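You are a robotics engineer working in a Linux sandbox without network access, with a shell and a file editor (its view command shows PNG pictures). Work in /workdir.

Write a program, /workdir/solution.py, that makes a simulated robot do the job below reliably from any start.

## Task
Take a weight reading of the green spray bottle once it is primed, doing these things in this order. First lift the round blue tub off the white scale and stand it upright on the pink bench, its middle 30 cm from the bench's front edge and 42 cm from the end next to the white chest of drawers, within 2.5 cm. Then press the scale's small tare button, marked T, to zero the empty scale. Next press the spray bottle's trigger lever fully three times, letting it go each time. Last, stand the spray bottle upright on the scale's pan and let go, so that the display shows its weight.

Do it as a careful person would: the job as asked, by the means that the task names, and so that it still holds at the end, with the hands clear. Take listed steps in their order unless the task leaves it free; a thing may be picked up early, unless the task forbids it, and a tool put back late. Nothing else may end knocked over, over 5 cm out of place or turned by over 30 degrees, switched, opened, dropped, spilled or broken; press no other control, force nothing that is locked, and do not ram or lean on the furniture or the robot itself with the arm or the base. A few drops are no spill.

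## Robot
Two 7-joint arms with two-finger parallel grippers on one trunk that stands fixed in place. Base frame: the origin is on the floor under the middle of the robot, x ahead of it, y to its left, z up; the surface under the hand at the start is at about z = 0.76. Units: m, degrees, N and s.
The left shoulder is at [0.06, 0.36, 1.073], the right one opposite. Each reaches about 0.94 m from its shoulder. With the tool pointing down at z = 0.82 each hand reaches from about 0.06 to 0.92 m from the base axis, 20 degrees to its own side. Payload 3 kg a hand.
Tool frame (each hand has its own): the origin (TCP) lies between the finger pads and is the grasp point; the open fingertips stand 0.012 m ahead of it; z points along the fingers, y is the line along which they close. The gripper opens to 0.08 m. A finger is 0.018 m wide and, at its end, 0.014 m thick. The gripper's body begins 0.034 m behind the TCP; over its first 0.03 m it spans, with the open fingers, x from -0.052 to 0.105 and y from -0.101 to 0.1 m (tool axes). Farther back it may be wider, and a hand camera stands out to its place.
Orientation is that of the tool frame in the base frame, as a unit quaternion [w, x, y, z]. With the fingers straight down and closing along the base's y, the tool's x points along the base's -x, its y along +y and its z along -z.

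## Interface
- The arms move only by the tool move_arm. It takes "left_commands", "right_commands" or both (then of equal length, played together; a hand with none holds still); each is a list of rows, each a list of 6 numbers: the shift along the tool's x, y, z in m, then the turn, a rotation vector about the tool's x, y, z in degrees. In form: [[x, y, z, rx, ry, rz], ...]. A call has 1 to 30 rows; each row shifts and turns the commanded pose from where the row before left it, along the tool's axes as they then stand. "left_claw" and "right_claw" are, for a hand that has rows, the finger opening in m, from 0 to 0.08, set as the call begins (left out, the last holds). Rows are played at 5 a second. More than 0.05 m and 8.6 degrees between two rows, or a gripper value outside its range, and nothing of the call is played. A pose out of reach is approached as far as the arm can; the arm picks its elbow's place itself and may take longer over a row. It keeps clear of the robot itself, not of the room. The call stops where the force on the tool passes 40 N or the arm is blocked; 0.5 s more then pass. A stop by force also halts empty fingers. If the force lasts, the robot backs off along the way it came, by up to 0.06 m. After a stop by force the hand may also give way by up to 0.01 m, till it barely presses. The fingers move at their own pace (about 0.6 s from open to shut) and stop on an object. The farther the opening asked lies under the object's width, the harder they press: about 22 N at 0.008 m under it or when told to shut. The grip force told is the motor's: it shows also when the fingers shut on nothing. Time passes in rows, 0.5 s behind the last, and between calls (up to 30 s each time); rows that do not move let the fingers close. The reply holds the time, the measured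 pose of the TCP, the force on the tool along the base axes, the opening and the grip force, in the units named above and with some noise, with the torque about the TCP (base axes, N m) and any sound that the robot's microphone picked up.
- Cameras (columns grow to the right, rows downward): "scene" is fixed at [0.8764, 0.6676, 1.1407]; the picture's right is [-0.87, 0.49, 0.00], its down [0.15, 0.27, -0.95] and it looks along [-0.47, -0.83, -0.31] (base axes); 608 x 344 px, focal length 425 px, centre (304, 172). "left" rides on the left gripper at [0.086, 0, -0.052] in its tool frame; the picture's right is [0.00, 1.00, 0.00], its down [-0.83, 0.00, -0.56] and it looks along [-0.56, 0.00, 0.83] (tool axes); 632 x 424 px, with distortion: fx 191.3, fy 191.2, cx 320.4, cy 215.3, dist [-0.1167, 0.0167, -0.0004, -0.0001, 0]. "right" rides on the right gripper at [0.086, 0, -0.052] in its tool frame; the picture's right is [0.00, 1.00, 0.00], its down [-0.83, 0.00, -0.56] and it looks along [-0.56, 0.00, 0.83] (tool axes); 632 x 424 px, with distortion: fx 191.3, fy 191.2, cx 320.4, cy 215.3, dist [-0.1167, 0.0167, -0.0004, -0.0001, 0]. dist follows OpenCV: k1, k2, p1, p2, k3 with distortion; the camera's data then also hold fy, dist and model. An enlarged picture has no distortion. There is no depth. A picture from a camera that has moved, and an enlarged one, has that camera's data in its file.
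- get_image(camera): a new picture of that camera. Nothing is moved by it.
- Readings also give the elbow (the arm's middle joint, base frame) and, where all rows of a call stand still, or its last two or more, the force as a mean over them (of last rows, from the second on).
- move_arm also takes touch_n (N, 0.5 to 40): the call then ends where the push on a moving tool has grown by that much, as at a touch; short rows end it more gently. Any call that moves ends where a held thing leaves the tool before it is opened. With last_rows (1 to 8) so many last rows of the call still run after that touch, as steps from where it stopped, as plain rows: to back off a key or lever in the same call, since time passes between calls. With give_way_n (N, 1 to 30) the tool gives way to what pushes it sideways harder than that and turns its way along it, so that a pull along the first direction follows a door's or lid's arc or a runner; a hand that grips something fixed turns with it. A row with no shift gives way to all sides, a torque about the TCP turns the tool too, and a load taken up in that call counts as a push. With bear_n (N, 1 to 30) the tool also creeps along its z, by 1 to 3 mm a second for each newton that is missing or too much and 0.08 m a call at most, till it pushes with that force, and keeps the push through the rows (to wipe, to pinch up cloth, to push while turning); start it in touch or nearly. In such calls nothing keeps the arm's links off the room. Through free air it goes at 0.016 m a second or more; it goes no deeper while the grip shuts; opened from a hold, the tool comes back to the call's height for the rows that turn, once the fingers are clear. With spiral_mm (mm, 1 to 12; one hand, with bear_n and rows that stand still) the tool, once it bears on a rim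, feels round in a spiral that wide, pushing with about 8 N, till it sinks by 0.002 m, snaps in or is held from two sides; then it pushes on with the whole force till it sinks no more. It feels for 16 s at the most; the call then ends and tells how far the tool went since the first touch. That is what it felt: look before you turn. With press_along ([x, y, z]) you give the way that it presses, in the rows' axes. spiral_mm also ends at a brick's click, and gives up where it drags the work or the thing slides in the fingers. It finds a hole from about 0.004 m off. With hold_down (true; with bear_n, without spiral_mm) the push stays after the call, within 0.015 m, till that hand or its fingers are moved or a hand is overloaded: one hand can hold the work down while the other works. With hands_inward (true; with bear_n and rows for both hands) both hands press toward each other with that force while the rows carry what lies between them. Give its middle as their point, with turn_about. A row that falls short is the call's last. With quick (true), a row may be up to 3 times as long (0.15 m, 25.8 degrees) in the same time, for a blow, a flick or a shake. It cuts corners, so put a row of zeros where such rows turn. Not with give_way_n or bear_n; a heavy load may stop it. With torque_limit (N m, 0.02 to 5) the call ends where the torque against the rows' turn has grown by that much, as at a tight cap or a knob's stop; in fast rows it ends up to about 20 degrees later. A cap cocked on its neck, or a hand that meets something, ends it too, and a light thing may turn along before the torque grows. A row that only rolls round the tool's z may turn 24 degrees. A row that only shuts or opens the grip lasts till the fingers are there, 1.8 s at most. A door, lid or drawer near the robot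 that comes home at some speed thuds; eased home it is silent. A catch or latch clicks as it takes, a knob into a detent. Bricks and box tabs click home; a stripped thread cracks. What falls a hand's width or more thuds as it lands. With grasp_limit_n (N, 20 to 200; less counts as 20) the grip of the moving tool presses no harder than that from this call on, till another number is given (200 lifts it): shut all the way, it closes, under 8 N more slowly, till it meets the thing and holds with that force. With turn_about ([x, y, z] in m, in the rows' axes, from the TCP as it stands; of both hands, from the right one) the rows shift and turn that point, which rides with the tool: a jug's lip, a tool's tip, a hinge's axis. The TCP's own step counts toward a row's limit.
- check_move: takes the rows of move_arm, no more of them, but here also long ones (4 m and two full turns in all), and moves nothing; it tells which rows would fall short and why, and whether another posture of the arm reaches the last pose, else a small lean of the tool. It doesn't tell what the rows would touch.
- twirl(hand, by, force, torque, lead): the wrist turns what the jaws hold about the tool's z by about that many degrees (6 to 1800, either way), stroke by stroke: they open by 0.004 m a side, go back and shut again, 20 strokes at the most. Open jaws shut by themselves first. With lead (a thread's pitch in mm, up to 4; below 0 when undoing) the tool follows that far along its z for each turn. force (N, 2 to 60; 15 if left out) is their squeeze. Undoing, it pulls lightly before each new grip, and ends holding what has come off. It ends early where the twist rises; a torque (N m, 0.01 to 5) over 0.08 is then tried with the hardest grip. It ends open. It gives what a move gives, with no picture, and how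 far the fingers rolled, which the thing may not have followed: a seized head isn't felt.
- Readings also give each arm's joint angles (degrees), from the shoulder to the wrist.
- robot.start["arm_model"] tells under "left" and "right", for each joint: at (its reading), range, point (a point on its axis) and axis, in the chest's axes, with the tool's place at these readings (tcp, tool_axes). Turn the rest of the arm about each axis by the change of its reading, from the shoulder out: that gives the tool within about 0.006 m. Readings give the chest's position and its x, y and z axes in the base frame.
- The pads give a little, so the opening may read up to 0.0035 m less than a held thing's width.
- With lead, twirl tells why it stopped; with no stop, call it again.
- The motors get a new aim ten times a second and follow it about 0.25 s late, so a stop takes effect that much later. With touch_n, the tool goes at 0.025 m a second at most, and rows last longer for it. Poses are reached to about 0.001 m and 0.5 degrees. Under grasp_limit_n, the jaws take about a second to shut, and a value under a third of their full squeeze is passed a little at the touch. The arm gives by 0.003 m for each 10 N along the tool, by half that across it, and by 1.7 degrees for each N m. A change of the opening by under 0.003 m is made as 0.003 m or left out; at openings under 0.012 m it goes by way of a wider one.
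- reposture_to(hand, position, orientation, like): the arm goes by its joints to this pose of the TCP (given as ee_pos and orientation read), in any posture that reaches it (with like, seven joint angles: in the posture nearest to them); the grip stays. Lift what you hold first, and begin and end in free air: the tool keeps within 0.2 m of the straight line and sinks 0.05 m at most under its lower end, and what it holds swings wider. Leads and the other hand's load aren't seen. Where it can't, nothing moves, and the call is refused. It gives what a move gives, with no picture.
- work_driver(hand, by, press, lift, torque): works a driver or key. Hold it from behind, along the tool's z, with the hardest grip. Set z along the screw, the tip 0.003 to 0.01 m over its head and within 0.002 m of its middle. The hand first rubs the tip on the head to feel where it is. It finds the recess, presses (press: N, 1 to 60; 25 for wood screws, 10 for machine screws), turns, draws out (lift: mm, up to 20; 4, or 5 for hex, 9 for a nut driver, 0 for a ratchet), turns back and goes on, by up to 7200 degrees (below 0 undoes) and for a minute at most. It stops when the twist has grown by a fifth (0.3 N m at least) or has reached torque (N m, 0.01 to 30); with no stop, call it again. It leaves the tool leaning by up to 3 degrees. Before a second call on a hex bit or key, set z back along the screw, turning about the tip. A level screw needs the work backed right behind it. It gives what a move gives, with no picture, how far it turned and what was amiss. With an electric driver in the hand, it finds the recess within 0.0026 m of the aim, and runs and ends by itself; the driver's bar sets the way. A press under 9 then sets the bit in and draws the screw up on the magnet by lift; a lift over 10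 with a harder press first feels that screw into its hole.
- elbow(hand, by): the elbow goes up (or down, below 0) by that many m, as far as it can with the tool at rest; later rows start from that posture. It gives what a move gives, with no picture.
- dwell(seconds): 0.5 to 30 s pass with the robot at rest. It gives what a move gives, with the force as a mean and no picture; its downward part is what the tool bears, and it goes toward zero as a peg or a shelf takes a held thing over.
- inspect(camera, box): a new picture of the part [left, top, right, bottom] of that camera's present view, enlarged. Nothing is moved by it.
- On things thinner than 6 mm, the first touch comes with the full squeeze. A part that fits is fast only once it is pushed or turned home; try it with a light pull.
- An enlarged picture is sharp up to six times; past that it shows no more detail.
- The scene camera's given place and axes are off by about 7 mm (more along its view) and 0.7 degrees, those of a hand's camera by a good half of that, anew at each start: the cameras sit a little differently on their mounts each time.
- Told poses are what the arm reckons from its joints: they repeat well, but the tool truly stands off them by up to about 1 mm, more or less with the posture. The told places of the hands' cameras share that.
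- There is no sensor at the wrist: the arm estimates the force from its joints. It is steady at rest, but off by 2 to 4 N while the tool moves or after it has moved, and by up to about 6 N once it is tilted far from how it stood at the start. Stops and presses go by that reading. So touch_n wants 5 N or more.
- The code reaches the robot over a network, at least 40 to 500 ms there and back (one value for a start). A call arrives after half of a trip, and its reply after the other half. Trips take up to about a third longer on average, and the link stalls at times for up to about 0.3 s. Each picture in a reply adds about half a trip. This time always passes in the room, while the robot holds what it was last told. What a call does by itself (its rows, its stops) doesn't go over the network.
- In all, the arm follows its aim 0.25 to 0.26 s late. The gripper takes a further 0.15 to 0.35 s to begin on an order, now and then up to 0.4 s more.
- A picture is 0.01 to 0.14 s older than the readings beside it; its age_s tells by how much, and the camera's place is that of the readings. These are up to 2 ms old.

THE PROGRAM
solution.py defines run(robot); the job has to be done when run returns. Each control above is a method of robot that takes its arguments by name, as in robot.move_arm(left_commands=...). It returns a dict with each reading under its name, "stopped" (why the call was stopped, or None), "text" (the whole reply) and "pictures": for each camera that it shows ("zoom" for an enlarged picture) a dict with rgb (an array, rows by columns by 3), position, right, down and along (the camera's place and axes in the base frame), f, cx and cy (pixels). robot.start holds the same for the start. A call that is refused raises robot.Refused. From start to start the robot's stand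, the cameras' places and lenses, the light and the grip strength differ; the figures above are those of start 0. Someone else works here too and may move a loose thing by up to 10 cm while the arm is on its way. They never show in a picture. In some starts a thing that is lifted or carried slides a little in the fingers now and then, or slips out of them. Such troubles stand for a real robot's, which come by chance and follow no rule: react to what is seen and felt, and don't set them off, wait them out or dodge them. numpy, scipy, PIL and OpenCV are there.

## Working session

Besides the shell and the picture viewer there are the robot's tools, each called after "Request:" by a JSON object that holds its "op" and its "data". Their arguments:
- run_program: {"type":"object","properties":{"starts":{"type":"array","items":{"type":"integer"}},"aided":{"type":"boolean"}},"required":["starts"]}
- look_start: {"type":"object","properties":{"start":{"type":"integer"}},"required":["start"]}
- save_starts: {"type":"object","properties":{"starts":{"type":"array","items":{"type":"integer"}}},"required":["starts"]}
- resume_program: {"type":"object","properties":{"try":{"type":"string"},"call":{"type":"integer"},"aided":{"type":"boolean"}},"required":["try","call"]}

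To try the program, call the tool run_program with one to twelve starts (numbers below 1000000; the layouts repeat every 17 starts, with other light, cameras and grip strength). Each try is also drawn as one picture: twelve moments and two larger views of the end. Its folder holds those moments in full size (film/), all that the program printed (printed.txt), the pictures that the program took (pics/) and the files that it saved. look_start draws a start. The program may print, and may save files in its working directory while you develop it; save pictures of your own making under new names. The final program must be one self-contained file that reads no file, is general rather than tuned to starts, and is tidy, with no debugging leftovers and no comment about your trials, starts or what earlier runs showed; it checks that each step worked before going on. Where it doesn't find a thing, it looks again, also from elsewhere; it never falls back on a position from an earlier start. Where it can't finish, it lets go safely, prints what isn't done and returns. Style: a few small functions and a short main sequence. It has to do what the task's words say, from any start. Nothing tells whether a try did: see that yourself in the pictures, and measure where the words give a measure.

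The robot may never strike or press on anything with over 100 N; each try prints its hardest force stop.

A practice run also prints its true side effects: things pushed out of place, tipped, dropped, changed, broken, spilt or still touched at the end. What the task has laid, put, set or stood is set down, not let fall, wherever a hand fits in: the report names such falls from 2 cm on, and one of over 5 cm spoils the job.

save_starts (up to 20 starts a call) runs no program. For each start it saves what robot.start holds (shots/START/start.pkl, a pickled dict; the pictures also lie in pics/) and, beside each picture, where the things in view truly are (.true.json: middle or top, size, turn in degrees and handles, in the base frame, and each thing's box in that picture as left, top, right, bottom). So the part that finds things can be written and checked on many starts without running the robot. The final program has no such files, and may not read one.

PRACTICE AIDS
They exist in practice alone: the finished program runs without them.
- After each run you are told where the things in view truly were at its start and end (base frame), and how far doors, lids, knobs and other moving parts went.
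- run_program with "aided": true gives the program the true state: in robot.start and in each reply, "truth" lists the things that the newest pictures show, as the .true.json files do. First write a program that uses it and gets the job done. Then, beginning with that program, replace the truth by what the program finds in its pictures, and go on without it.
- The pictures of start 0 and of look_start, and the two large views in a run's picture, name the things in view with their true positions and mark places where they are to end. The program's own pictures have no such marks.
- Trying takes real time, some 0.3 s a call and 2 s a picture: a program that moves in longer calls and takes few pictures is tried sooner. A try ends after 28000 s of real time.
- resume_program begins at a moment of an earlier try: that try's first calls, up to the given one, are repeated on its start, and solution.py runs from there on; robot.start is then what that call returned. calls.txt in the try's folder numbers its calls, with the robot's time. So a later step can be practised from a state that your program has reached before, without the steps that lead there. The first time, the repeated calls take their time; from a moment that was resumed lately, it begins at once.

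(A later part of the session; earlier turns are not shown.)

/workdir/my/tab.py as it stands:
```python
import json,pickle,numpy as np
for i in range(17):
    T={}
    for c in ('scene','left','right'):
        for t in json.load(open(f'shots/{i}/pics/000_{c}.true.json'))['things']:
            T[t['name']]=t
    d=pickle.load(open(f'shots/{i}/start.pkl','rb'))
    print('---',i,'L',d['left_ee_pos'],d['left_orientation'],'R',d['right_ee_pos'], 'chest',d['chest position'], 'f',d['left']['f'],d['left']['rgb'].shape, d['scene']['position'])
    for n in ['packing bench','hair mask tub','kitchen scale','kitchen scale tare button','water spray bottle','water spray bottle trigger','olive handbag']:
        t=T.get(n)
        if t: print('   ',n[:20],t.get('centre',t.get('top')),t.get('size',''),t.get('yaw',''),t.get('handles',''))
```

```bash
cd /workdir; python3 - <<'E'
import pickle
d=pickle.load(open('shots/0/start.pkl','rb'))
print(d.keys())
E
sed -i "s/d\['left'\]/d['pictures']['left']/g; s/d\['scene'\]/d['pictures']['scene']/g" my/tab.py; python3 my/tab.py
```

```text
dict_keys(['stopped', 'text', 't', 'left_ee_pos', 'left_orientation', 'left_contact_force', 'left_ft_torque', 'left_grip_width', 'left_grasp_force', 'left_joint angles', 'left_elbow', 'right_ee_pos', 'right_orientation', 'right_contact_force', 'right_ft_torque', 'right_grip_width', 'right_grasp_force', 'right_joint angles', 'right_elbow', 'chest position', 'chest axes', 'pictures', 'arm_model'])
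--- 0 L [0.5069, 0.2758, 1.0706] [0.001, -0.001, 1.0, -0.001] R [0.6505, -0.1803, 1.0827] chest [-0.0001, 0.0001, 1.073] f 191.3 (424, 632, 3) [0.8764 0.6676 1.1407]
    packing bench [0.75, -0.43, 0.76] [1.46, 0.53] 90.0 
    hair mask tub [0.628, 0.21, 0.799] [0.072, 0.072, 0.041] 90.0 
    kitchen scale [0.61, 0.21, 0.769] [0.17, 0.22, 0.018] -90.0 
    kitchen scale tare b [0.524, 0.155, 0.779]   [[0.524, 0.155, 0.781]]
    water spray bottle [0.57, 0.042, 0.873] [0.099, 0.052, 0.225] 90.0 
    water spray bottle t [0.57, 0.011, 0.941]   [[0.57, 0.004, 0.935]]
    olive handbag [0.64, -0.17, 0.83] [0.235, 0.095, 0.14] -90.0 
--- 1 L [0.5219, 0.2248, 1.1023] [0.002, -0.001, 1.0, 0.002] R [0.51, -0.2565, 1.1026] chest [0.0001, -0.0001, 1.0731] f 191.3 (424, 632, 3) [-0.1149 -0.8002  1.3841]
    packing bench [0.75, -0.53, 0.76] [1.46, 0.53] 90.0 
    hair mask tub [0.628, 0.11, 0.799] [0.072, 0.072, 0.041] 90.0 
    kitchen scale [0.61, 0.11, 0.769] [0.17, 0.22, 0.018] -90.0 
    kitchen scale tare b [0.524, 0.055, 0.779]   [[0.524, 0.055, 0.781]]
    water spray bottle [0.57, -0.058, 0.873] [0.099, 0.052, 0.225] 90.0 
    water spray bottle t [0.57, -0.089, 0.941]   [[0.57, -0.096, 0.935]]
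    olive handbag [0.64, -0.27, 0.83] [0.235, 0.095, 0.14] -90.0 
--- 2 L [0.6355, 0.2713, 1.0622] [-0.001, 0.0, 1.0, 0.0] R [0.5584, -0.1257, 1.1002] chest [-0.0001, -0.0001, 1.0731] f 191.3 (424, 632, 3) [0.1078 0.7063 1.1382]
    packing bench [0.7, -0.48, 0.76] [1.46, 0.53] 90.0 
    hair mask tub [0.578, 0.16, 0.799] [0.072, 0.072, 0.041] 90.0 
    kitchen scale [0.56, 0.16, 0.769] [0.17, 0.22, 0.018] -90.0 
    kitchen scale tare b [0.474, 0.105, 0.779]   [[0.474, 0.105, 0.781]]
    water spray bottle [0.52, -0.009, 0.873] [0.099, 0.052, 0.225] 90.0 
    water spray bottle t [0.52, -0.039, 0.941]   [[0.52, -0.046, 0.935]]
    olive handbag [0.59, -0.22, 0.83] [0.235, 0.095, 0.14] -90.0 
--- 3 L [0.5035, 0.3045, 1.0971] [0.0, -0.001, 1.0, -0.001] R [0.5171, -0.0957, 1.1249] chest [0.0001, 0.0002, 1.0728] f 191.3 (424, 632, 3) [0.0228 0.656  1.0777]
    packing bench [0.75, -0.43, 0.76] [1.46, 0.53] 90.0 
    hair mask tub [0.628, 0.21, 0.799] [0.072, 0.072, 0.041] 90.0 
    kitchen scale [0.61, 0.21, 0.769] [0.17, 0.22, 0.018] -90.0 
    kitchen scale tare b [0.524, 0.155, 0.779]   [[0.524, 0.155, 0.781]]
    water spray bottle [0.57, 0.042, 0.873] [0.099, 0.052, 0.225] 90.0 
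    water spray bottle t [0.57, 0.011, 0.941]   [[0.57, 0.004, 0.935]]
    olive handbag [0.64, -0.17, 0.83] [0.235, 0.095, 0.14] -90.0 
--- 4 L [0.5342, 0.1798, 1.0899] [0.0, 0.0, 1.0, 0.0] R [0.5783, -0.3141, 1.0973] chest [0.0001, 0.0, 1.0728] f 191.3 (424, 632, 3) [ 0.0616 -0.6728  1.1176]
    packing bench [0.75, -0.53, 0.76] [1.46, 0.53] 90.0 
    hair mask tub [0.628, 0.11, 0.799] [0.072, 0.072, 0.041] 90.0 
    kitchen scale [0.61, 0.11, 0.769] [0.17, 0.22, 0.018] -90.0 
    kitchen scale tare b [0.524, 0.055, 0.779]   [[0.524, 0.055, 0.781]]
    water spray bottle [0.57, -0.058, 0.873] [0.099, 0.052, 0.225] 90.0 
    water spray bottle t [0.57, -0.089, 0.941]   [[0.57, -0.096, 0.935]]
    olive handbag [0.64, -0.27, 0.83] [0.235, 0.095, 0.14] -90.0 
--- 5 L [0.5714, 0.3635, 1.0925] [0.001, 0.0, 1.0, 0.0] R [0.6195, -0.1618, 1.1027] chest [0.0, 0.0001, 1.0729] f 191.3 (424, 632, 3) [0.0691 0.7736 1.1031]
    packing bench [0.7, -0.48, 0.76] [1.46, 0.53] 90.0 
    hair mask tub [0.578, 0.16, 0.799] [0.072, 0.072, 0.041] 90.0 
    kitchen scale [0.56, 0.16, 0.769] [0.17, 0.22, 0.018] -90.0 
    kitchen scale tare b [0.474, 0.105, 0.779]   [[0.474, 0.105, 0.781]]
    water spray bottle [0.52, -0.008, 0.873] [0.099, 0.052, 0.225] 90.0 
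    water spray bottle t [0.52, -0.039, 0.941]   [[0.52, -0.046, 0.935]]
    olive handbag [0.59, -0.22, 0.83] [0.235, 0.095, 0.14] -90.0 
--- 6 L [0.5393, 0.3134, 1.0774] [-0.001, -0.001, 1.0, 0.0] R [0.6368, -0.1709, 1.0249] chest [-0.0, 0.0002, 1.0731] f 191.3 (424, 632, 3) [ 0.1129 -0.5491  1.1275]
    packing bench [0.75, -0.43, 0.76] [1.46, 0.53] 90.0 
    hair mask tub [0.628, 0.21, 0.799] [0.072, 0.072, 0.041] 90.0 
    kitchen scale [0.61, 0.21, 0.769] [0.17, 0.22, 0.018] -90.0 
    kitchen scale tare b [0.524, 0.155, 0.779]   [[0.524, 0.155, 0.781]]
    water spray bottle [0.57, 0.042, 0.873] [0.099, 0.052, 0.225] 90.0 
    water spray bottle t [0.57, 0.011, 0.941]   [[0.57, 0.004, 0.935]]
    olive handbag [0.64, -0.17, 0.83] [0.235, 0.095, 0.14] -90.0 
--- 7 L [0.6598, 0.204, 1.1163] [0.0, 0.0, 1.0, 0.0] R [0.5681, -0.2002, 1.0924] chest [-0.0002, -0.0, 1.0729] f 191.3 (424, 632, 3) [ 0.0497 -0.5421  1.2454]
    packing bench [0.75, -0.53, 0.76] [1.46, 0.53] 90.0 
    hair mask tub [0.628, 0.11, 0.799] [0.072, 0.072, 0.041] 90.0 
    kitchen scale [0.61, 0.11, 0.769] [0.17, 0.22, 0.018] -90.0 
    kitchen scale tare b [0.524, 0.055, 0.779]   [[0.524, 0.055, 0.781]]
    water spray bottle [0.57, -0.058, 0.873] [0.099, 0.052, 0.225] 90.0 
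    water spray bottle t [0.57, -0.089, 0.941]   [[0.57, -0.096, 0.935]]
    olive handbag [0.64, -0.27, 0.83] [0.235, 0.095, 0.14] -90.0 
--- 8 L [0.5439, 0.3008, 1.0978] [0.0, 0.002, 1.0, 0.001] R [0.5063, -0.1602, 1.0731] chest [-0.0002, 0.0, 1.0731] f 191.3 (424, 632, 3) [0.1265 0.7302 1.1493]
    packing bench [0.7, -0.48, 0.76] [1.46, 0.53] 90.0 
    hair mask tub [0.578, 0.16, 0.799] [0.072, 0.072, 0.041] 90.0 
    kitchen scale [0.56, 0.16, 0.769] [0.17, 0.22, 0.018] -90.0 
    kitchen scale tare b [0.474, 0.105, 0.779]   [[0.474, 0.105, 0.781]]
    water spray bottle [0.52, -0.009, 0.873] [0.099, 0.052, 0.225] 90.0 
    water spray bottle t [0.52, -0.039, 0.941]   [[0.52, -0.046, 0.935]]
    olive handbag [0.59, -0.22, 0.83] [0.235, 0.095, 0.14] -90.0 
--- 9 L [0.435, 0.3125, 1.0503] [0.0, 0.0, 1.0, 0.0] R [0.5608, -0.1725, 1.0608] chest [-0.0001, -0.0, 1.0731] f 191.3 (424, 632, 3) [0.1422 0.7079 1.1199]
    packing bench [0.75, -0.43, 0.76] [1.46, 0.53] 90.0 
    hair mask tub [0.628, 0.21, 0.799] [0.072, 0.072, 0.041] 90.0 
    kitchen scale [0.61, 0.21, 0.769] [0.17, 0.22, 0.018] -90.0 
    kitchen scale tare b [0.524, 0.155, 0.779]   [[0.524, 0.155, 0.781]]
    water spray bottle [0.57, 0.042, 0.873] [0.099, 0.052, 0.225] 90.0 
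    water spray bottle t [0.57, 0.011, 0.941]   [[0.57, 0.004, 0.935]]
    olive handbag [0.64, -0.17, 0.83] [0.235, 0.095, 0.14] -90.0 
--- 10 L [0.6093, 0.2776, 1.0339] [-0.001, -0.001, 1.0, 0.0] R [0.563, -0.3068, 1.1073] chest [-0.0001, -0.0, 1.0731] f 191.3 (424, 632, 3) [0.2329 0.6807 1.2003]
    packing bench [0.75, -0.53, 0.76] [1.46, 0.53] 90.0 
    hair mask tub [0.628, 0.11, 0.799] [0.072, 0.072, 0.041] 90.0 
    kitchen scale [0.61, 0.11, 0.769] [0.17, 0.22, 0.018] -90.0 
    kitchen scale tare b [0.524, 0.055, 0.779]   [[0.524, 0.055, 0.781]]
    water spray bottle [0.57, -0.059, 0.873] [0.099, 0.052, 0.225] 90.0 
    water spray bottle t [0.57, -0.089, 0.941]   [[0.57, -0.096, 0.935]]
    olive handbag [0.64, -0.27, 0.83] [0.235, 0.095, 0.14] -90.0 
--- 11 L [0.6223, 0.2604, 1.0377] [-0.001, -0.001, 1.0, 0.0] R [0.5913, -0.2227, 1.0906] chest [0.0, -0.0, 1.0729] f 191.3 (424, 632, 3) [ 0.1114 -0.6205  1.2015]
    packing bench [0.7, -0.48, 0.76] [1.46, 0.53] 90.0 
    hair mask tub [0.578, 0.16, 0.799] [0.072, 0.072, 0.041] 90.0 
    kitchen scale [0.56, 0.16, 0.769] [0.17, 0.22, 0.018] -90.0 
    kitchen scale tare b [0.474, 0.105, 0.779]   [[0.474, 0.105, 0.781]]
    water spray bottle [0.52, -0.008, 0.873] [0.099, 0.052, 0.225] 90.0 
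    water spray bottle t [0.52, -0.039, 0.941]   [[0.52, -0.046, 0.935]]
    olive handbag [0.59, -0.22, 0.83] [0.235, 0.095, 0.14] -90.0 
--- 12 L [0.6001, 0.2914, 1.1147] [0.0, 0.0, 1.0, 0.0] R [0.5572, -0.2942, 1.126] chest [0.0001, 0.0001, 1.0729] f 191.3 (424, 632, 3) [ 0.0465 -0.626   1.1721]
    packing bench [0.75, -0.53, 0.76] [1.46, 0.53] 90.0 
    hair mask tub [0.628, 0.11, 0.799] [0.072, 0.072, 0.041] 90.0 
    kitchen scale [0.61, 0.11, 0.769] [0.17, 0.22, 0.018] -90.0 
    kitchen scale tare b [0.524, 0.055, 0.779]   [[0.524, 0.055, 0.781]]
    water spray bottle [0.57, -0.059, 0.873] [0.099, 0.052, 0.225] 90.0 
    water spray bottle t [0.57, -0.089, 0.941]   [[0.57, -0.096, 0.935]]
    olive handbag [0.64, -0.27, 0.83] [0.235, 0.095, 0.14] -90.0 
--- 13 L [0.6095, 0.2824, 1.0543] [-0.001, 0.0, 1.0, 0.001] R [0.5867, -0.1421, 1.0862] chest [0.0002, 0.0001, 1.0731] f 191.3 (424, 632, 3) [ 0.055  -0.5459  1.2146]
    packing bench [0.7, -0.48, 0.76] [1.46, 0.53] 90.0 
    hair mask tub [0.578, 0.16, 0.799] [0.072, 0.072, 0.041] 90.0 
    kitchen scale [0.56, 0.16, 0.769] [0.17, 0.22, 0.018] -90.0 
    kitchen scale tare b [0.474, 0.105, 0.779]   [[0.474, 0.105, 0.781]]
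    water spray bottle [0.52, -0.008, 0.873] [0.099, 0.052, 0.225] 90.0 
    water spray bottle t [0.52, -0.039, 0.941]   [[0.52, -0.046, 0.935]]
    olive handbag [0.59, -0.22, 0.83] [0.235, 0.095, 0.14] -90.0 
--- 14 L [0.5804, 0.2935, 1.038] [0.0, -0.001, 1.0, 0.0] R [0.6285, -0.2997, 1.028] chest [0.0, -0.0002, 1.0728] f 191.3 (424, 632, 3) [-0.046  -0.9398  1.2938]
    packing bench [0.75, -0.53, 0.76] [1.46, 0.53] 90.0 
    hair mask tub [0.628, 0.11, 0.799] [0.072, 0.072, 0.041] 90.0 
    kitchen scale [0.61, 0.11, 0.769] [0.17, 0.22, 0.018] -90.0 
    kitchen scale tare b [0.524, 0.055, 0.779]   [[0.524, 0.055, 0.781]]
    water spray bottle [0.57, -0.058, 0.873] [0.099, 0.052, 0.225] 90.0 
    water spray bottle t [0.57, -0.089, 0.941]   [[0.57, -0.096, 0.935]]
    olive handbag [0.64, -0.27, 0.83] [0.235, 0.095, 0.14] -90.0 
--- 15 L [0.5218, 0.279, 1.0679] [0.0, 0.0, 1.0, 0.0] R [0.6382, -0.1693, 1.1092] chest [0.0002, -0.0, 1.0731] f 191.3 (424, 632, 3) [0.0701 0.6695 1.2505]
    packing bench [0.7, -0.48, 0.76] [1.46, 0.53] 90.0 
    hair mask tub [0.578, 0.16, 0.799] [0.072, 0.072, 0.041] 90.0 
    kitchen scale [0.56, 0.16, 0.769] [0.17, 0.22, 0.018] -90.0 
    kitchen scale tare b [0.474, 0.105, 0.779]   [[0.474, 0.105, 0.781]]
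    water spray bottle [0.52, -0.009, 0.873] [0.099, 0.052, 0.225] 90.0 
    water spray bottle t [0.52, -0.039, 0.941]   [[0.52, -0.046, 0.935]]
    olive handbag [0.59, -0.22, 0.83] [0.235, 0.095, 0.14] -90.0 
--- 16 L [0.5059, 0.2393, 1.08] [-0.001, -0.002, 1.0, 0.001] R [0.6537, -0.2352, 1.0557] chest [0.0002, 0.0, 1.0729] f 191.3 (424, 632, 3) [ 0.4246 -0.7358  1.2003]
    packing bench [0.7, -0.48, 0.76] [1.46, 0.53] 90.0 
    hair mask tub [0.578, 0.16, 0.799] [0.072, 0.072, 0.041] 90.0 
    kitchen scale [0.56, 0.16, 0.769] [0.17, 0.22, 0.018] -90.0 
    kitchen scale tare b [0.474, 0.105, 0.779]   [[0.474, 0.105, 0.781]]
    water spray bottle [0.52, -0.008, 0.873] [0.099, 0.052, 0.225] 90.0 
    water spray bottle t [0.52, -0.039, 0.941]   [[0.52, -0.046, 0.935]]
    olive handbag [0.59, -0.22, 0.83] [0.235, 0.095, 0.14] -90.0 
```

```bash
cd /workdir; cat > my/lib.py <<'E'
import numpy as np, cv2
from scipy.spatial.transform import Rotation as Rot

def pose_of(r, hand):
    w, x, y, z = r[hand + "_orientation"]
    return np.array(r[hand + "_ee_pos"], float), Rot.from_quat([x, y, z, w]).as_matrix()

def attitude(yaw=0.0, lean=0.0, roll=0.0):
    """Fingers down, leaned forward by lean, the whole turned about the vertical by yaw."""
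    return (Rot.from_euler("z", yaw, degrees=True) * Rot.from_euler("y", 180 - lean, degrees=True) * Rot.from_euler("z", roll, degrees=True)).as_matrix()

def rows_between(p0, R0, p1, R1, step=0.04, turn=8.0):
    rv = Rot.from_matrix(R0.T @ R1).as_rotvec(degrees=True)
    n = int(max(1, np.ceil(np.linalg.norm(p1 - p0) / step), np.ceil(np.linalg.norm(rv) / turn)))
    rows = []
    for i in range(n):
        R = R0 @ Rot.from_rotvec(rv * i / n, degrees=True).as_matrix()
        rows.append([float(v) for v in (*(R.T @ (p1 - p0) / n), *(rv / n))])
    return rows

class Arms:
    def __init__(s, robot):
        s.robot = robot; s.r = robot.start
    def pose(s, hand): return pose_of(s.r, hand)
    def go(s, hand, p, R=None, claw=None, step=0.04, **kw):
        p0, R0 = s.pose(hand)
        rows = rows_between(p0, R0, np.array(p, float), R0 if R is None else R, step)
        for i in range(0, len(rows), 30):
            a = {hand + "_commands": rows[i:i+30]}
            if claw is not None: a[hand + "_claw"] = claw
            s.r = s.robot.move_arm(**a, **kw)
            if s.r["stopped"]: print("STOP", s.r["stopped"]); break
        p1, R1 = s.pose(hand)
        print(hand, "at", p1.round(4), "err", (p1 - p).round(4), "rot", np.round(np.degrees(Rot.from_matrix(R1.T @ (R0 if R is None else R)).magnitude()), 1), "F", s.r[hand + "_contact_force"], "w", s.r[hand + "_grip_width"], s.r[hand + "_grasp_force"], "q", s.r[hand + "_joint angles"], "t", s.r["t"])
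        return s.r
def project(pic, P):
    d = np.atleast_2d(P) - pic["position"]
    x, y, z = d @ pic["right"], d @ pic["down"], d @ pic["along"]
    x, y = x / z, y / z
    k1, k2, p1, p2, k3 = pic.get("dist", np.zeros(5))
    r2 = x * x + y * y; g = 1 + k1 * r2 + k2 * r2 * r2 + k3 * r2 ** 3
    return np.stack([pic["cx"] + pic["f"] * (x * g + 2 * p1 * x * y + p2 * (r2 + 2 * x * x)), pic["cy"] + pic.get("fy", pic["f"]) * (y * g + p1 * (r2 + 2 * y * y) + 2 * p2 * x * y)], -1)
def truth(r, name):
    for t in r["truth"]["things"] if isinstance(r["truth"], dict) else r["truth"]:
        if t["name"] == name: return t
E
cat > my/e1.py <<'E'
def run(robot):
    A = Arms(robot)
    print(type(robot.start.get("truth")), str(robot.start.get("truth"))[:300])
    b = np.array(truth(robot.start, "water spray bottle")["centre"])
    pic = robot.start["pictures"]["scene"]
    for c, h in ((b, 0.14), (b + [0, 0, 0.07], 0.06)):
        u, v = project(pic, c)[0]
        s = h * pic["f"] / np.linalg.norm(c - pic["position"])
        r = robot.inspect(camera="scene", box=[int(u - s), int(v - s), int(u + s), int(v + s)])
        print(r["text"]); print({k: (v if k != "rgb" else v.shape) for k, v in r["pictures"]["zoom"].items()})
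    A.go("right", [0.45, -0.45, 1.12])
    print(A.r["text"]); print(A.r["pictures"].keys())
    A.go("left", [0.40, 0.15, 1.10])
    r = robot.get_image(camera="left"); print(r["text"], r.keys())
    A.go("left", [0.40, b[1], 1.05], attitude(0, 45))
    r = robot.get_image(camera="left")
    A.go("left", [b[0] - 0.12, b[1], 0.93], attitude(0, 70))
    r = robot.get_image(camera="left")
    r = robot.inspect(camera="left", box=[220, 60, 420, 330])
    print({k: (v if k != "rgb" else v.shape) for k, v in r["pictures"]["zoom"].items()})
    r = robot.get_image(camera="scene")
E
cat my/lib.py my/e1.py > solution.py
```

```text
(no output)
```

Request:
{"op": "run_program", "data": {"starts": [4], "aided": true}}

```text
start 4: the program ran to its end; ended at 7 s after 11 calls; force stops 0; side effects: none; picture: runs/002_start4/film.png
truly, at the start (base frame, m): hair mask tub middle [0.628, 0.11, 0.799], turned 90.0 degrees; packing bench top [0.75, -0.53, 0.76], turned 90.0 degrees; kitchen scale tare button middle [0.524, 0.055, 0.779], slid to -0.0 (shut 0.0, open 0.002); water spray bottle trigger middle [0.57, -0.089, 0.941], turned to -0.0 degrees (shut 0.0, open 20.0); water spray bottle middle [0.57, -0.058, 0.873], turned 90.0 degrees; kitchen scale pan top [0.628, 0.11, 0.778], turned -90.0 degrees; olive handbag flap middle [0.618, -0.27, 0.888], turned to -0.0 degrees (shut 0.0, open 150.0); olive handbag middle [0.64, -0.27, 0.83], turned -90.0 degrees; hair mask tub lid middle [0.628, 0.11, 0.817], turned 90.0 degrees; kitchen scale middle [0.61, 0.11, 0.769], turned -90.0 degrees; hand cream pot lid middle [0.745, -0.4, 0.796], turned -90.0 degrees; desk fan vanes middle [0.879, 0.08, 1.025], turned to -0.0 degrees (shut 0.0, open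 180.0); highlighter box middle [0.59, -0.48, 0.764], turned -48.0 degrees; hand cream pot middle [0.745, -0.4, 0.779], turned -90.0 degrees; binder clip lever middle [0.674, -0.481, 0.768], turned to -0.0 degrees (shut 0.0, open 41.0); nail polish bottle cap middle [0.825, -0.434, 0.797], turned -90.0 degrees
truly, at the end (base frame, m): hair mask tub middle [0.628, 0.11, 0.799], turned 90.0 degrees; packing bench top [0.75, -0.53, 0.76], turned 90.0 degrees; kitchen scale tare button middle [0.524, 0.055, 0.779], slid to -0.0 (shut 0.0, open 0.002); water spray bottle trigger middle [0.57, -0.089, 0.941], turned to -0.0 degrees (shut 0.0, open 20.0); water spray bottle middle [0.57, -0.058, 0.873], turned 90.0 degrees; kitchen scale pan top [0.628, 0.11, 0.778], turned -90.0 degrees; index card middle [0.565, -0.06, 0.76], turned -180.0 degrees; hair mask tub lid middle [0.628, 0.11, 0.817], turned 90.0 degrees; olive handbag flap middle [0.618, -0.27, 0.888], turned to -0.0 degrees (shut 0.0, open 150.0); kitchen scale middle [0.61, 0.11, 0.769], turned -90.0 degrees; index card middle [0.7, -0.06, 0.76], turned -180.0 degrees; olive handbag middle [0.64, -0.27, 0.83], turned -90.0 degrees; rubber stamp middle [0.8, -0.055, 0.799], turned -90.0 degrees; highlighter box middle [0.59, -0.48, 0.764], turned -48.0 degrees; ink pad middle [0.805, -0.19, 0.768], turned -90.0 degrees; nude eyeshadow palette lid middle [0.61, -0.59, 0.771], turned to -0.0 degrees (shut 0.0, open 120.0)
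truly, parts that move: kitchen scale tare button slides from 0 (shut) to 2 (open) mm: -0 at the start, -0 to -0 on the way, -0 at the end; water spray bottle trigger turns from 0 (shut) to 20 (open) degrees: -0 at the start, -0 to -0 on the way, -0 at the end; olive handbag flap turns from 0 (shut) to 150 (open) degrees: -0 at the start, -0 to -0 on the way, -0 at the end; desk fan vanes turns from 0 (shut) to 180 (open) degrees: -0 at the start, -0 to -0 on the way, -0 at the end; binder clip lever turns from 0 (shut) to 41 (open) degrees: -0 at the start, -0 to -0 on the way, -0 at the end; nude eyeshadow palette lid turns from 0 (shut) to 120 (open) degrees: -0 at the start, -0 to -0 on the way, -0 at the end
-0.53, 0.76], 'size': [1.46, 0.53], 'yaw': 90.0}, {'name': 'kitchen scale tare button', 'centre': [0.524, 0.055, 0.
2.18 times; it has an f, cx and cy of its own
{'position': array([ 0.0616, -0.6728,  1.1176]), 'right': array([ 0.8098, -0.5867,  0.    ]), 'down': array([-0.1167, -0.1611, -0.98  ]), 'along': array([ 0.575 ,  0.7936, -0.1989]), 'f': 1028.9, 'cx': 241.9, 'cy': 71.8, 'age_s': 0.027, 'rgb': (344, 608, 3)}
4.91 times; it has an f, cx and cy of its own
{'position': array([ 0.0616, -0.6728,  1.1176]), 'right': array([ 0.8098, -0.5867,  0.    ]), 'down': array([-0.1167, -0.1611, -0.98  ]), 'along': array([ 0.575 ,  0.7936, -0.1989]), 'f': 2322.3, 'cx': 161.5, 'cy': 137.6, 'age_s': 0.041, 'rgb': (344, 608, 3)}
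right at [ 0.4498 -0.4501  1.1193] err [-0.0002 -0.0001 -0.0007] rot 0.3 F [-0.8, -0.5, -0.9] w 0.08 0.0 q [-4.5, -28.3, -7.5, 139.6, -3.7, 68.4, -9.9] t 1.8
t: 1.8
left_ee_pos: [0.5344, 0.1799, 1.0897]
left_orientation: [0.0, -0.001, 1.0, 0.0]
left_contact_force: [0.2, 0.1, 0.6]
left_ft_torque: [-0.11, 0.0, 0.12]
left_grip_width: 0.08
left_grasp_force: 0.0
left_joint angles: [15.7, -7.7, 4.9, 124.6, 0.8, 63.1, 20.3]
left_elbow: [0.0957, 0.3433, 1.3968]
right_ee_pos: [0.4498, -0.4501, 1.1193]
right_orientation: [0.002, -0.001, 1.0, 0.001]
right_contact_force: [-0.8, -0.5, -0.9]
right_ft_torque: [-0.07, -0.18, 0.07]
right_grip_width: 0.08
right_grasp_force: 0.0
right_joint angles: [-4.5, -28.3, -7.5, 139.6, -3.7, 68.4, -9.9]
right_elbow: [-0.0191, -0.3649, 1.3899]
right joints allow a turn about the tool's z of: [190.0, -250.0]
chest position: [0.0002, 0.0001, 1.0728]
chest axes: [[1.0, -0.0001, -0.0002], [0.0001, 1.0, -0.0001], [0.0002, 0.0001, 1.0]]
dict_keys([])
left at [0.3997 0.1501 1.0993] err [-0.0003  0.0001 -0.0007] rot 0.2 F [0.2, -0.3, -0.4] w 0.08 0.0 q [20.5, -28.0, 10.2, 142.1, 5.1, 65.4, 27.4] t 3.1
taken dict_keys(['stopped', 'text', 'taken', 'truth', 'pictures'])
left at [ 0.4    -0.0583  1.0512] err [ 0.     -0.0003  0.0012] rot 0.7 F [2.0, -1.1, -0.8] w 0.08 0.0 q [-9.5, -16.9, 64.5, 138.4, -44.8, 31.1, 93.2] t 5.0
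left at [ 0.4506 -0.0586  0.9303] err [ 0.0006 -0.0006  0.0003] rot 0.6 F [3.2, -1.6, -1.5] w 0.08 0.0 q [-44.8, -72.9, 98.6, 139.7, -33.6, -3.0, 118.3] t 6.6
{'position': array([ 0.3722, -0.0589,  0.8676]), 'right': array([ 0.0044,  1.    , -0.0089]), 'down': array([-0.2474,  0.0097,  0.9689]), 'along': array([ 0.969 , -0.002 ,  0.2474]), 'f': 268.7, 'cx': 316.5, 'cy': 246.3, 'age_s': 0.024, 'rgb': (421, 632, 3)}
```

```bash
cd /workdir; ls runs/002_start4 runs/002_start4/*/; cat runs/002_start4/calls.txt; cat > my/mont.py <<'E'
import cv2, numpy as np, sys
def mont(files,name,cols=3,h=424):
    ims=[]
    for f in files:
        m=cv2.imread(f) if isinstance(f,str) else f
        m=cv2.resize(m,(int(m.shape[1]*h/m.shape[0]),h),interpolation=cv2.INTER_AREA if h<m.shape[0] else cv2.INTER_CUBIC)
        if isinstance(f,str): cv2.putText(m,f.replace('runs/','').replace('pics/',''),(3,14),0,0.45,(0,255,255),1)
        ims.append(m)
    w=max(m.shape[1] for m in ims)
    ims=[np.pad(m,((0,0),(0,w-m.shape[1]),(0,0))) for m in ims]
    while len(ims)%cols: ims.append(np.zeros_like(ims[0]))
    cv2.imwrite(name,np.vstack([np.hstack(ims[i:i+cols]) for i in range(0,len(ims),cols)]))
if __name__=='__main__':
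    mont(sys.argv[4:],sys.argv[1],int(sys.argv[2]),int(sys.argv[3]))
E
python3 my/mont.py my/m.png 3 380 $(ls runs/002_start4/pics/*.png | grep -v 000_)
```

```text
runs/002_start4:
calls.txt
film
film.png
pics
printed.txt
solution.py

runs/002_start4/film/:
00_0s.png
01_0s.png
02_5s.png
03_5s.png
04_5s.png
05_5s.png
06_7s.png
07_7s.png
08_7s.png
09_7s.png
10_7s.png
11_7s.png

runs/002_start4/pics/:
000_left.json
000_left.png
000_right.json
000_right.png
000_scene.json
000_scene.png
001_zoom.json
001_zoom.png
002_zoom.json
002_zoom.png
005_left.json
005_left.png
007_left.json
007_left.png
010_left.json
010_left.png
011_zoom.json
011_zoom.png
012_scene.json
012_scene.png
1 0.1 s inspect
2 0.2 s inspect
3 1.8 s move_arm
4 3.1 s move_arm
5 3.2 s get_image
6 5.0 s move_arm
7 5.0 s get_image
8 6.6 s move_arm
9 6.6 s get_image
10 6.7 s inspect
11 6.8 s get_image
```

View /workdir/my/m.png

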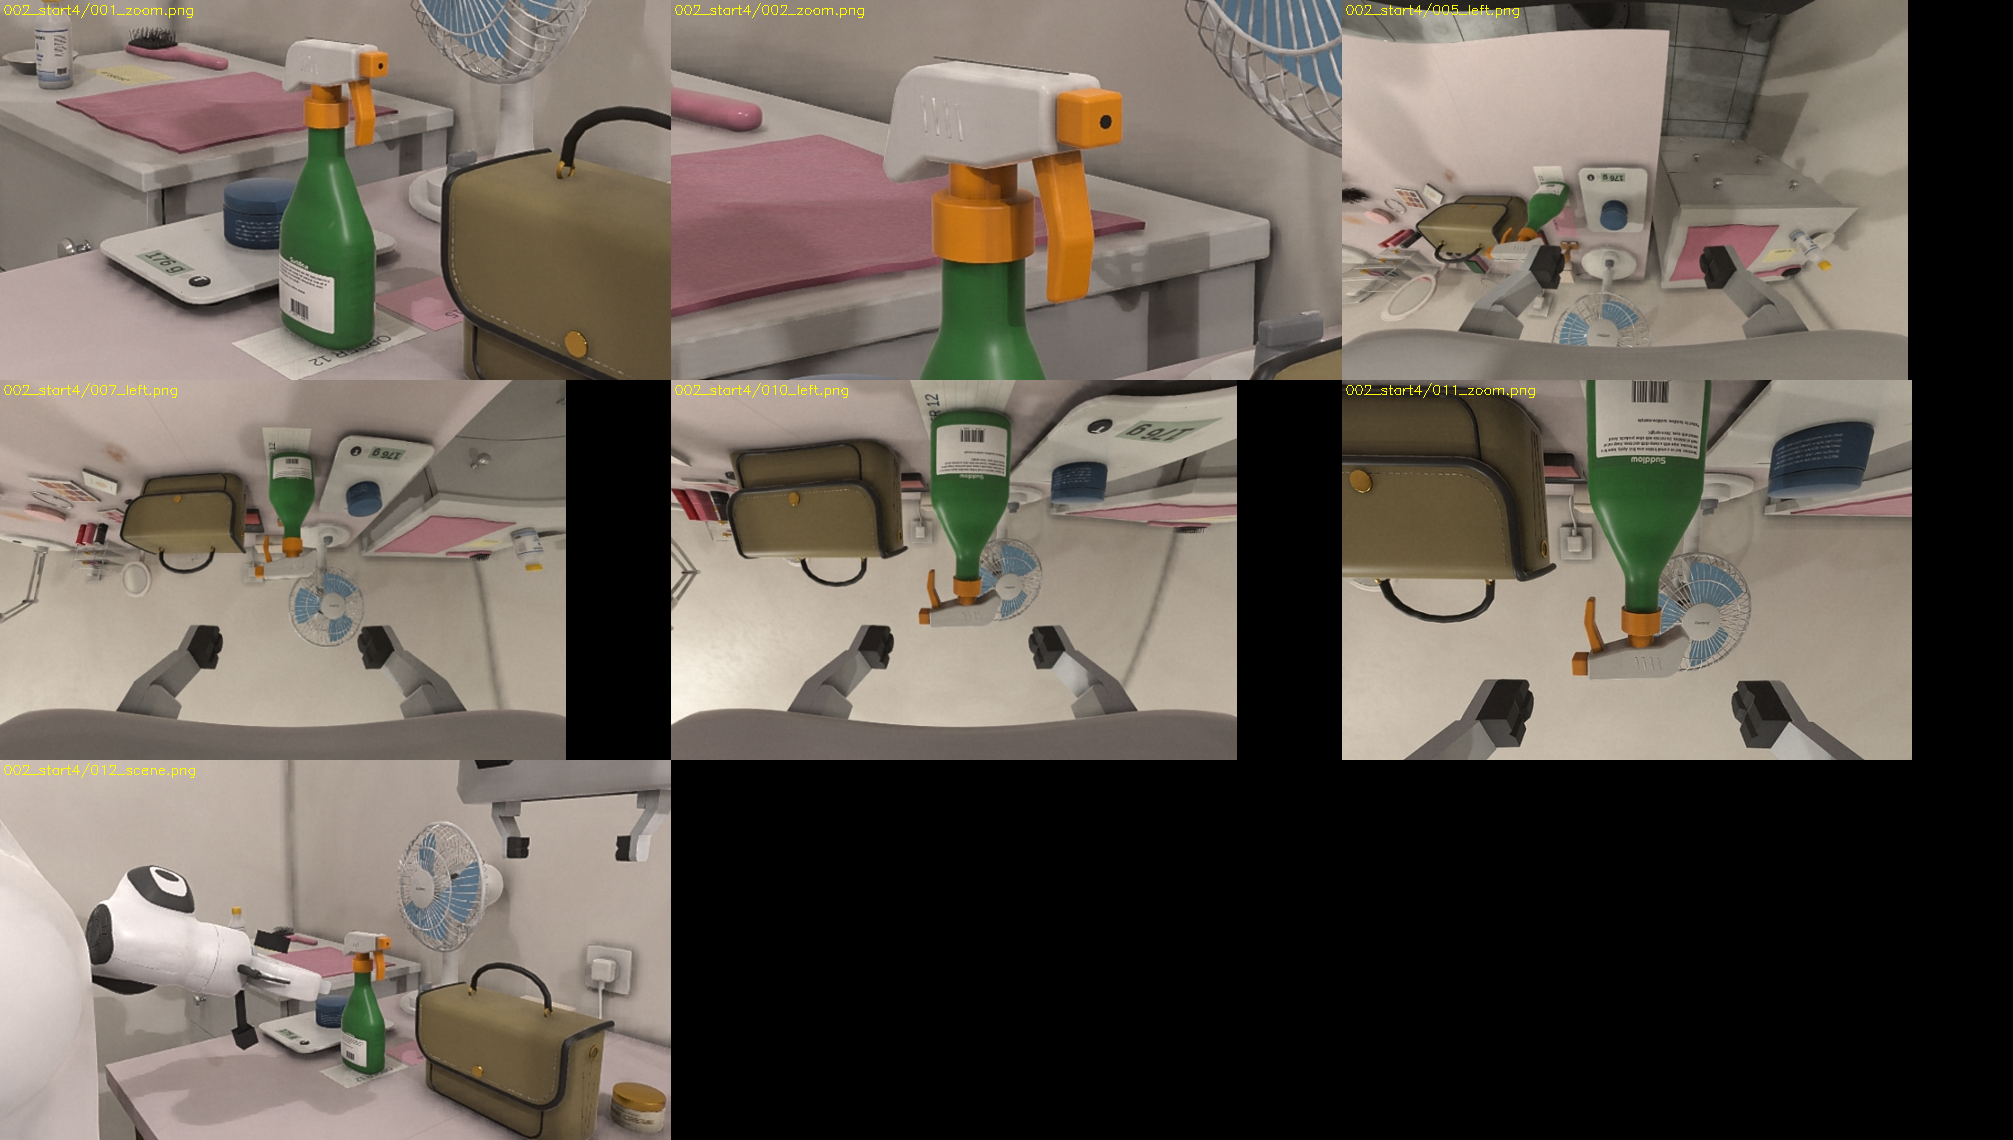

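```bash
cd /workdir; cat > my/ortho.py <<'E'
import json,cv2,numpy as np,sys
sys.path.insert(0,'/workdir/my')
from lib import project
def load(f):
    p=json.load(open(f.replace('.png','.json')))
    p={k:(np.array(v) if isinstance(v,list) else v) for k,v in p.items()}
    p['rgb']=cv2.imread(f)[:,:,::-1].copy(); return p
def ortho(pic,o,a,b,W,H,res):
    i,j=np.meshgrid(np.arange(W),np.arange(H))
    P=np.array(o)+res*(i[...,None]*np.array(a)+j[...,None]*np.array(b))
    uv=project(pic,P.reshape(-1,3)).reshape(H,W,2).astype(np.float32)
    return cv2.remap(pic['rgb'],uv[...,0],uv[...,1],cv2.INTER_CUBIC)
E
python3 - <<'E'
import sys; sys.path.insert(0,'/workdir/my')
from ortho import *
out=[]
for f in ['011_zoom','010_left','002_zoom']:
    p=load(f'/workdir/runs/002_start4/pics/{f}.png')
    res=0.00025
    im=ortho(p,[0.57,0.02,1.0],[0,-1,0],[0,0,-1],600,1000,res)[:,:,::-1].copy()
    for k in range(0,1000,40):
        cv2.line(im,(0,k),(600,k),(255,255,0),1); cv2.putText(im,'%.2f'%(1.0-k*res),(0,k+12),0,0.4,(0,0,255),1)
    for k in range(0,600,40):
        cv2.line(im,(k,0),(k,1000),(255,255,0),1); cv2.putText(im,'%d'%round(100*(0.02-k*res)),(k+2,25),0,0.4,(0,0,255),1)
    out.append(im)
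cv2.imwrite('/workdir/my/m.png',np.hstack(out))
E
```

```text
(no output)
```

View /workdir/my/m.png

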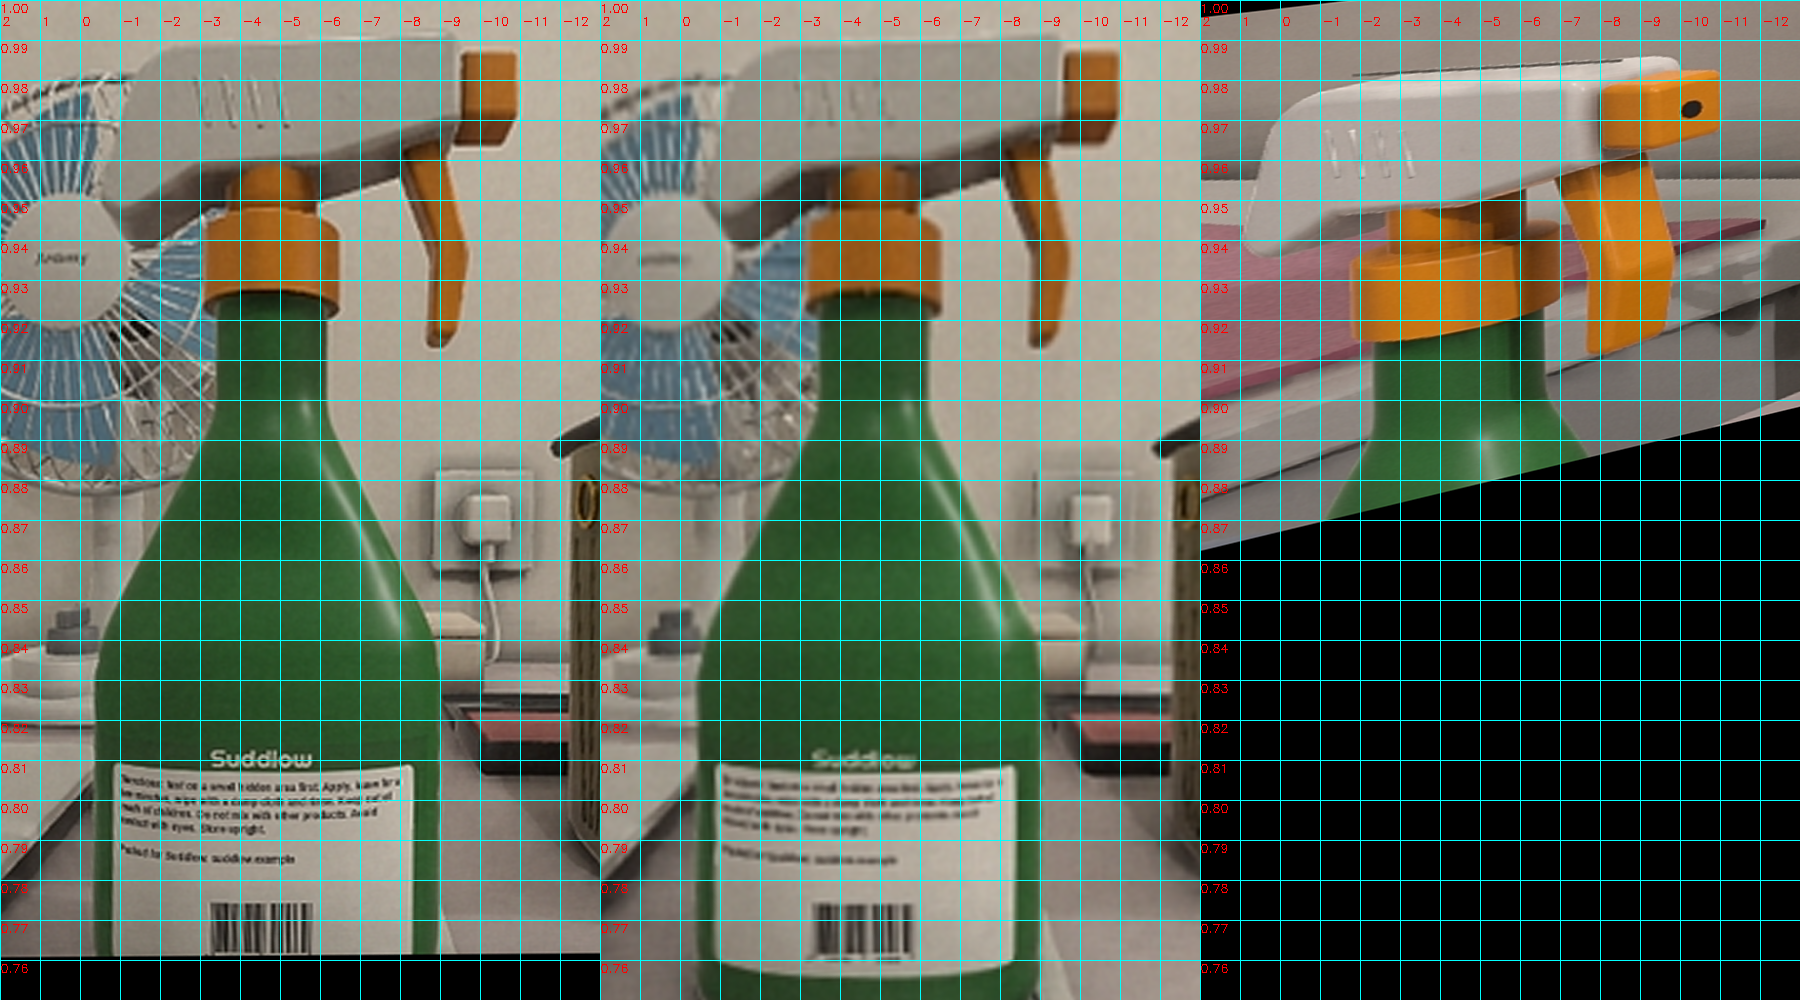

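```bash
cd /workdir; cat > my/e2.py <<'E'
def run(robot):
    A = Arms(robot)
    pic = robot.start["pictures"]["scene"]
    P = np.array([0.42, -0.20, 0.90])
    A.go("left", [0.45, 0.40, 1.12])
    A.go("right", [0.42, -0.20, 1.10])
    d = P - pic["position"]; yaw = np.degrees(np.arctan2(d[1], d[0]))
    for y, claw in ((yaw, 0.08), (yaw - 90, 0.08), (yaw - 180, 0.0)):
        A.go("right", P, attitude(y, 0), claw=claw)
        print("POSE", A.pose("right")[0].tolist(), A.pose("right")[1].tolist())
        robot.get_image(camera="scene")
        u, v = project(pic, P + [0, 0, 0.04])[0]
        robot.inspect(camera="scene", box=[int(u - 100), int(v - 55), int(u + 100), int(v + 55)])
        robot.get_image(camera="right")
E
cat my/lib.py my/e2.py > solution.py
```

```text
(no output)
```

Request:
{"op": "run_program", "data": {"starts": [4], "aided": true}}

```text
start 4: the program ran to its end; ended at 12 s after 14 calls; force stops 0; side effects: none; picture: runs/003_start4/film.png
truly, at the start (base frame, m): hair mask tub middle [0.628, 0.11, 0.799], turned 90.0 degrees; packing bench top [0.75, -0.53, 0.76], turned 90.0 degrees; kitchen scale tare button middle [0.524, 0.055, 0.779], slid to -0.0 (shut 0.0, open 0.002); water spray bottle trigger middle [0.57, -0.089, 0.941], turned to -0.0 degrees (shut 0.0, open 20.0); water spray bottle middle [0.57, -0.058, 0.873], turned 90.0 degrees; kitchen scale pan top [0.628, 0.11, 0.778], turned -90.0 degrees; olive handbag flap middle [0.618, -0.27, 0.888], turned to -0.0 degrees (shut 0.0, open 150.0); olive handbag middle [0.64, -0.27, 0.83], turned -90.0 degrees; hair mask tub lid middle [0.628, 0.11, 0.817], turned 90.0 degrees; kitchen scale middle [0.61, 0.11, 0.769], turned -90.0 degrees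; hand cream pot lid middle [0.745, -0.4, 0.796], turned -90.0 degrees; desk fan vanes middle [0.879, 0.08, 1.025], turned to -0.0 degrees (shut 0.0, open 180.0); highlighter box middle [0.59, -0.48, 0.764], turned -48.0 degrees; hand cream pot middle [0.745, -0.4, 0.779], turned -90.0 degrees; binder clip lever middle [0.674, -0.481, 0.768], turned to -0.0 degrees (shut 0.0, open 41.0); nail polish bottle cap middle [0.825, -0.434, 0.797], turned -90.0 degrees
truly, at the end (base frame, m): hair mask tub middle [0.628, 0.11, 0.799], turned 90.0 degrees; kitchen scale tare button middle [0.524, 0.055, 0.779], slid to -0.0 (shut 0.0, open 0.002); water spray bottle trigger middle [0.57, -0.089, 0.941], turned to -0.0 degrees (shut 0.0, open 20.0); water spray bottle middle [0.57, -0.058, 0.873], turned 90.0 degrees; kitchen scale pan top [0.628, 0.11, 0.778], turned -90.0 degrees; olive handbag flap middle [0.618, -0.27, 0.888], turned to -0.0 degrees (shut 0.0, open 150.0); index card middle [0.565, -0.06, 0.76], turned -180.0 degrees; olive handbag middle [0.64, -0.27, 0.83], turned -90.0 degrees; index card middle [0.7, -0.06, 0.76], turned -180.0 degrees; highlighter box middle [0.59, -0.48, 0.764], turned -48.0 degrees; hair mask tub lid middle [0.628, 0.11, 0.817], turned 90.0 degrees; kitchen scale middle [0.61, 0.11, 0.769], turned -90.0 degrees; ink pad middle [0.805, -0.19, 0.768], turned -90.0 degrees; hand cream pot lid middle [0.745, -0.4, 0.796], turned -90.0 degrees; hand cream pot middle [0.745, -0.4, 0.779], turned -90.0 degrees; rubber stamp middle [0.8, -0.055, 0.799], turned -90.0 degrees
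truly, parts that move: kitchen scale tare button slides from 0 (shut) to 2 (open) mm: -0 at the start, -0 to -0 on the way, -0 at the end; water spray bottle trigger turns from 0 (shut) to 20 (open) degrees: -0 at the start, -0 to -0 on the way, -0 at the end; olive handbag flap turns from 0 (shut) to 150 (open) degrees: -0 at the start, -0 to -0 on the way, -0 at the end; desk fan vanes turns from 0 (shut) to 180 (open) degrees: -0 at the start, -0 to -0 on the way, -0 at the end; binder clip lever turns from 0 (shut) to 41 (open) degrees: -0 at the start, -0 to -0 on the way, -0 at the end
left at [0.4494 0.3998 1.1195] err [-0.0006 -0.0002 -0.0005] rot 0.3 F [0.4, 0.4, 0.7] w 0.08 0.0 q [5.0, -30.1, -9.5, 140.8, -4.9, 69.0, -1.5] t 1.8
right at [ 0.4193 -0.1989  1.1002] err [-0.0007  0.0011  0.0002] rot 0.2 F [0.0, -0.2, -0.5] w 0.08 0.1 q [10.9, -29.2, 11.9, 142.8, 6.2, 65.9, 18.7] t 3.5
right at [ 0.4206 -0.2005  0.9   ] err [ 0.0006 -0.0005  0.    ] rot 0.3 F [0.4, 0.2, -0.9] w 0.08 0.0 q [18.4, -7.4, 5.7, 157.1, 1.8, 30.3, -30.6] t 5.4
POSE [0.4206, -0.2005, 0.9] [[-0.6007165994896277, -0.799460052476025, -0.0017865029105609497], [-0.799460052476025, 0.6007086061880145, 0.0035770024719285237], [-0.0017865029105609497, 0.0035770024719285237, -0.9999920066983867]]
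right at [ 0.4198 -0.2002  0.9001] err [-0.0002 -0.0002  0.0001] rot 0.4 F [0.5, 0.7, -0.6] w 0.08 0.1 q [10.2, -7.6, 14.5, 157.0, 3.7, 30.6, 58.7] t 8.7
POSE [0.4198, -0.2002, 0.9001] [[-0.7938861134864553, 0.6080581684344231, -0.0031784608768271397], [0.6080661695945913, 0.7938801126163292, -0.003146456236154242], [0.0006100884628271097, -0.0044306424431542575, -0.9999899985497896]]
right at [ 0.4198 -0.2003  0.8995] err [-0.0002 -0.0003 -0.0005] rot 0.5 F [-0.5, -1.5, -1.1] w 0.0 22.9 q [-49.2, -28.8, 79.8, 154.1, 45.9, 41.4, 119.0] t 11.9
POSE [0.4198, -0.2003, 0.8995] [[0.6106841118576787, 0.7918738132962863, -0.0008828024674429057], [0.7918738132962863, -0.6106821100380246, 0.0017956322296967947], [0.0008828024674429057, -0.0017956322296967947, -0.999997998180346]]
```

```bash
cd /workdir; ls runs/003_start4/pics/*.png; python3 - <<'E'
import sys,glob; sys.path.insert(0,'/workdir/my')
from ortho import *
out=[]
L=[l for l in open('/workdir/runs/003_start4/printed.txt') if l.startswith('POSE')]
fs=sorted(glob.glob('/workdir/runs/003_start4/pics/*scene.png'))[1:]
for l,f,ax in zip(L,fs,(1,0,1)):
    P,R=eval('('+l[5:].replace('] [[','],[[')+')'); P=np.array(P);R=np.array(R)
    p=load(f)
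    res=0.0005
    a=R[:,ax]; b=R[:,2]
    im=ortho(p,P-0.16*a-0.30*b,a,b,640,680,res)[:,:,::-1].copy()
    for k in range(0,680,40):
        cv2.line(im,(0,k),(640,k),(255,255,0),1); cv2.putText(im,'%d'%round(100*(-0.30+k*res)),(0,k+12),0,0.4,(0,0,255),1)
    for k in range(0,640,40):
        cv2.line(im,(k,0),(k,1000),(255,255,0),1); cv2.putText(im,'%d'%round(100*(-0.16+k*res)),(k+2,25),0,0.4,(0,0,255),1)
    out.append(im)
from mont import mont
mont(sorted(glob.glob('/workdir/runs/003_start4/pics/*zoom.png')),'/workdir/my/m2.png',3,362)
m2=cv2.imread('/workdir/my/m2.png'); o=np.hstack(out)
cv2.imwrite('/workdir/my/m.png',np.vstack([o,cv2.resize(m2,(o.shape[1],362))]))
E
```

```text
runs/003_start4/pics/000_left.png
runs/003_start4/pics/000_right.png
runs/003_start4/pics/000_scene.png
runs/003_start4/pics/005_scene.png
runs/003_start4/pics/006_zoom.png
runs/003_start4/pics/007_right.png
runs/003_start4/pics/009_scene.png
runs/003_start4/pics/010_zoom.png
runs/003_start4/pics/011_right.png
runs/003_start4/pics/013_scene.png
runs/003_start4/pics/014_zoom.png
runs/003_start4/pics/015_right.png
```

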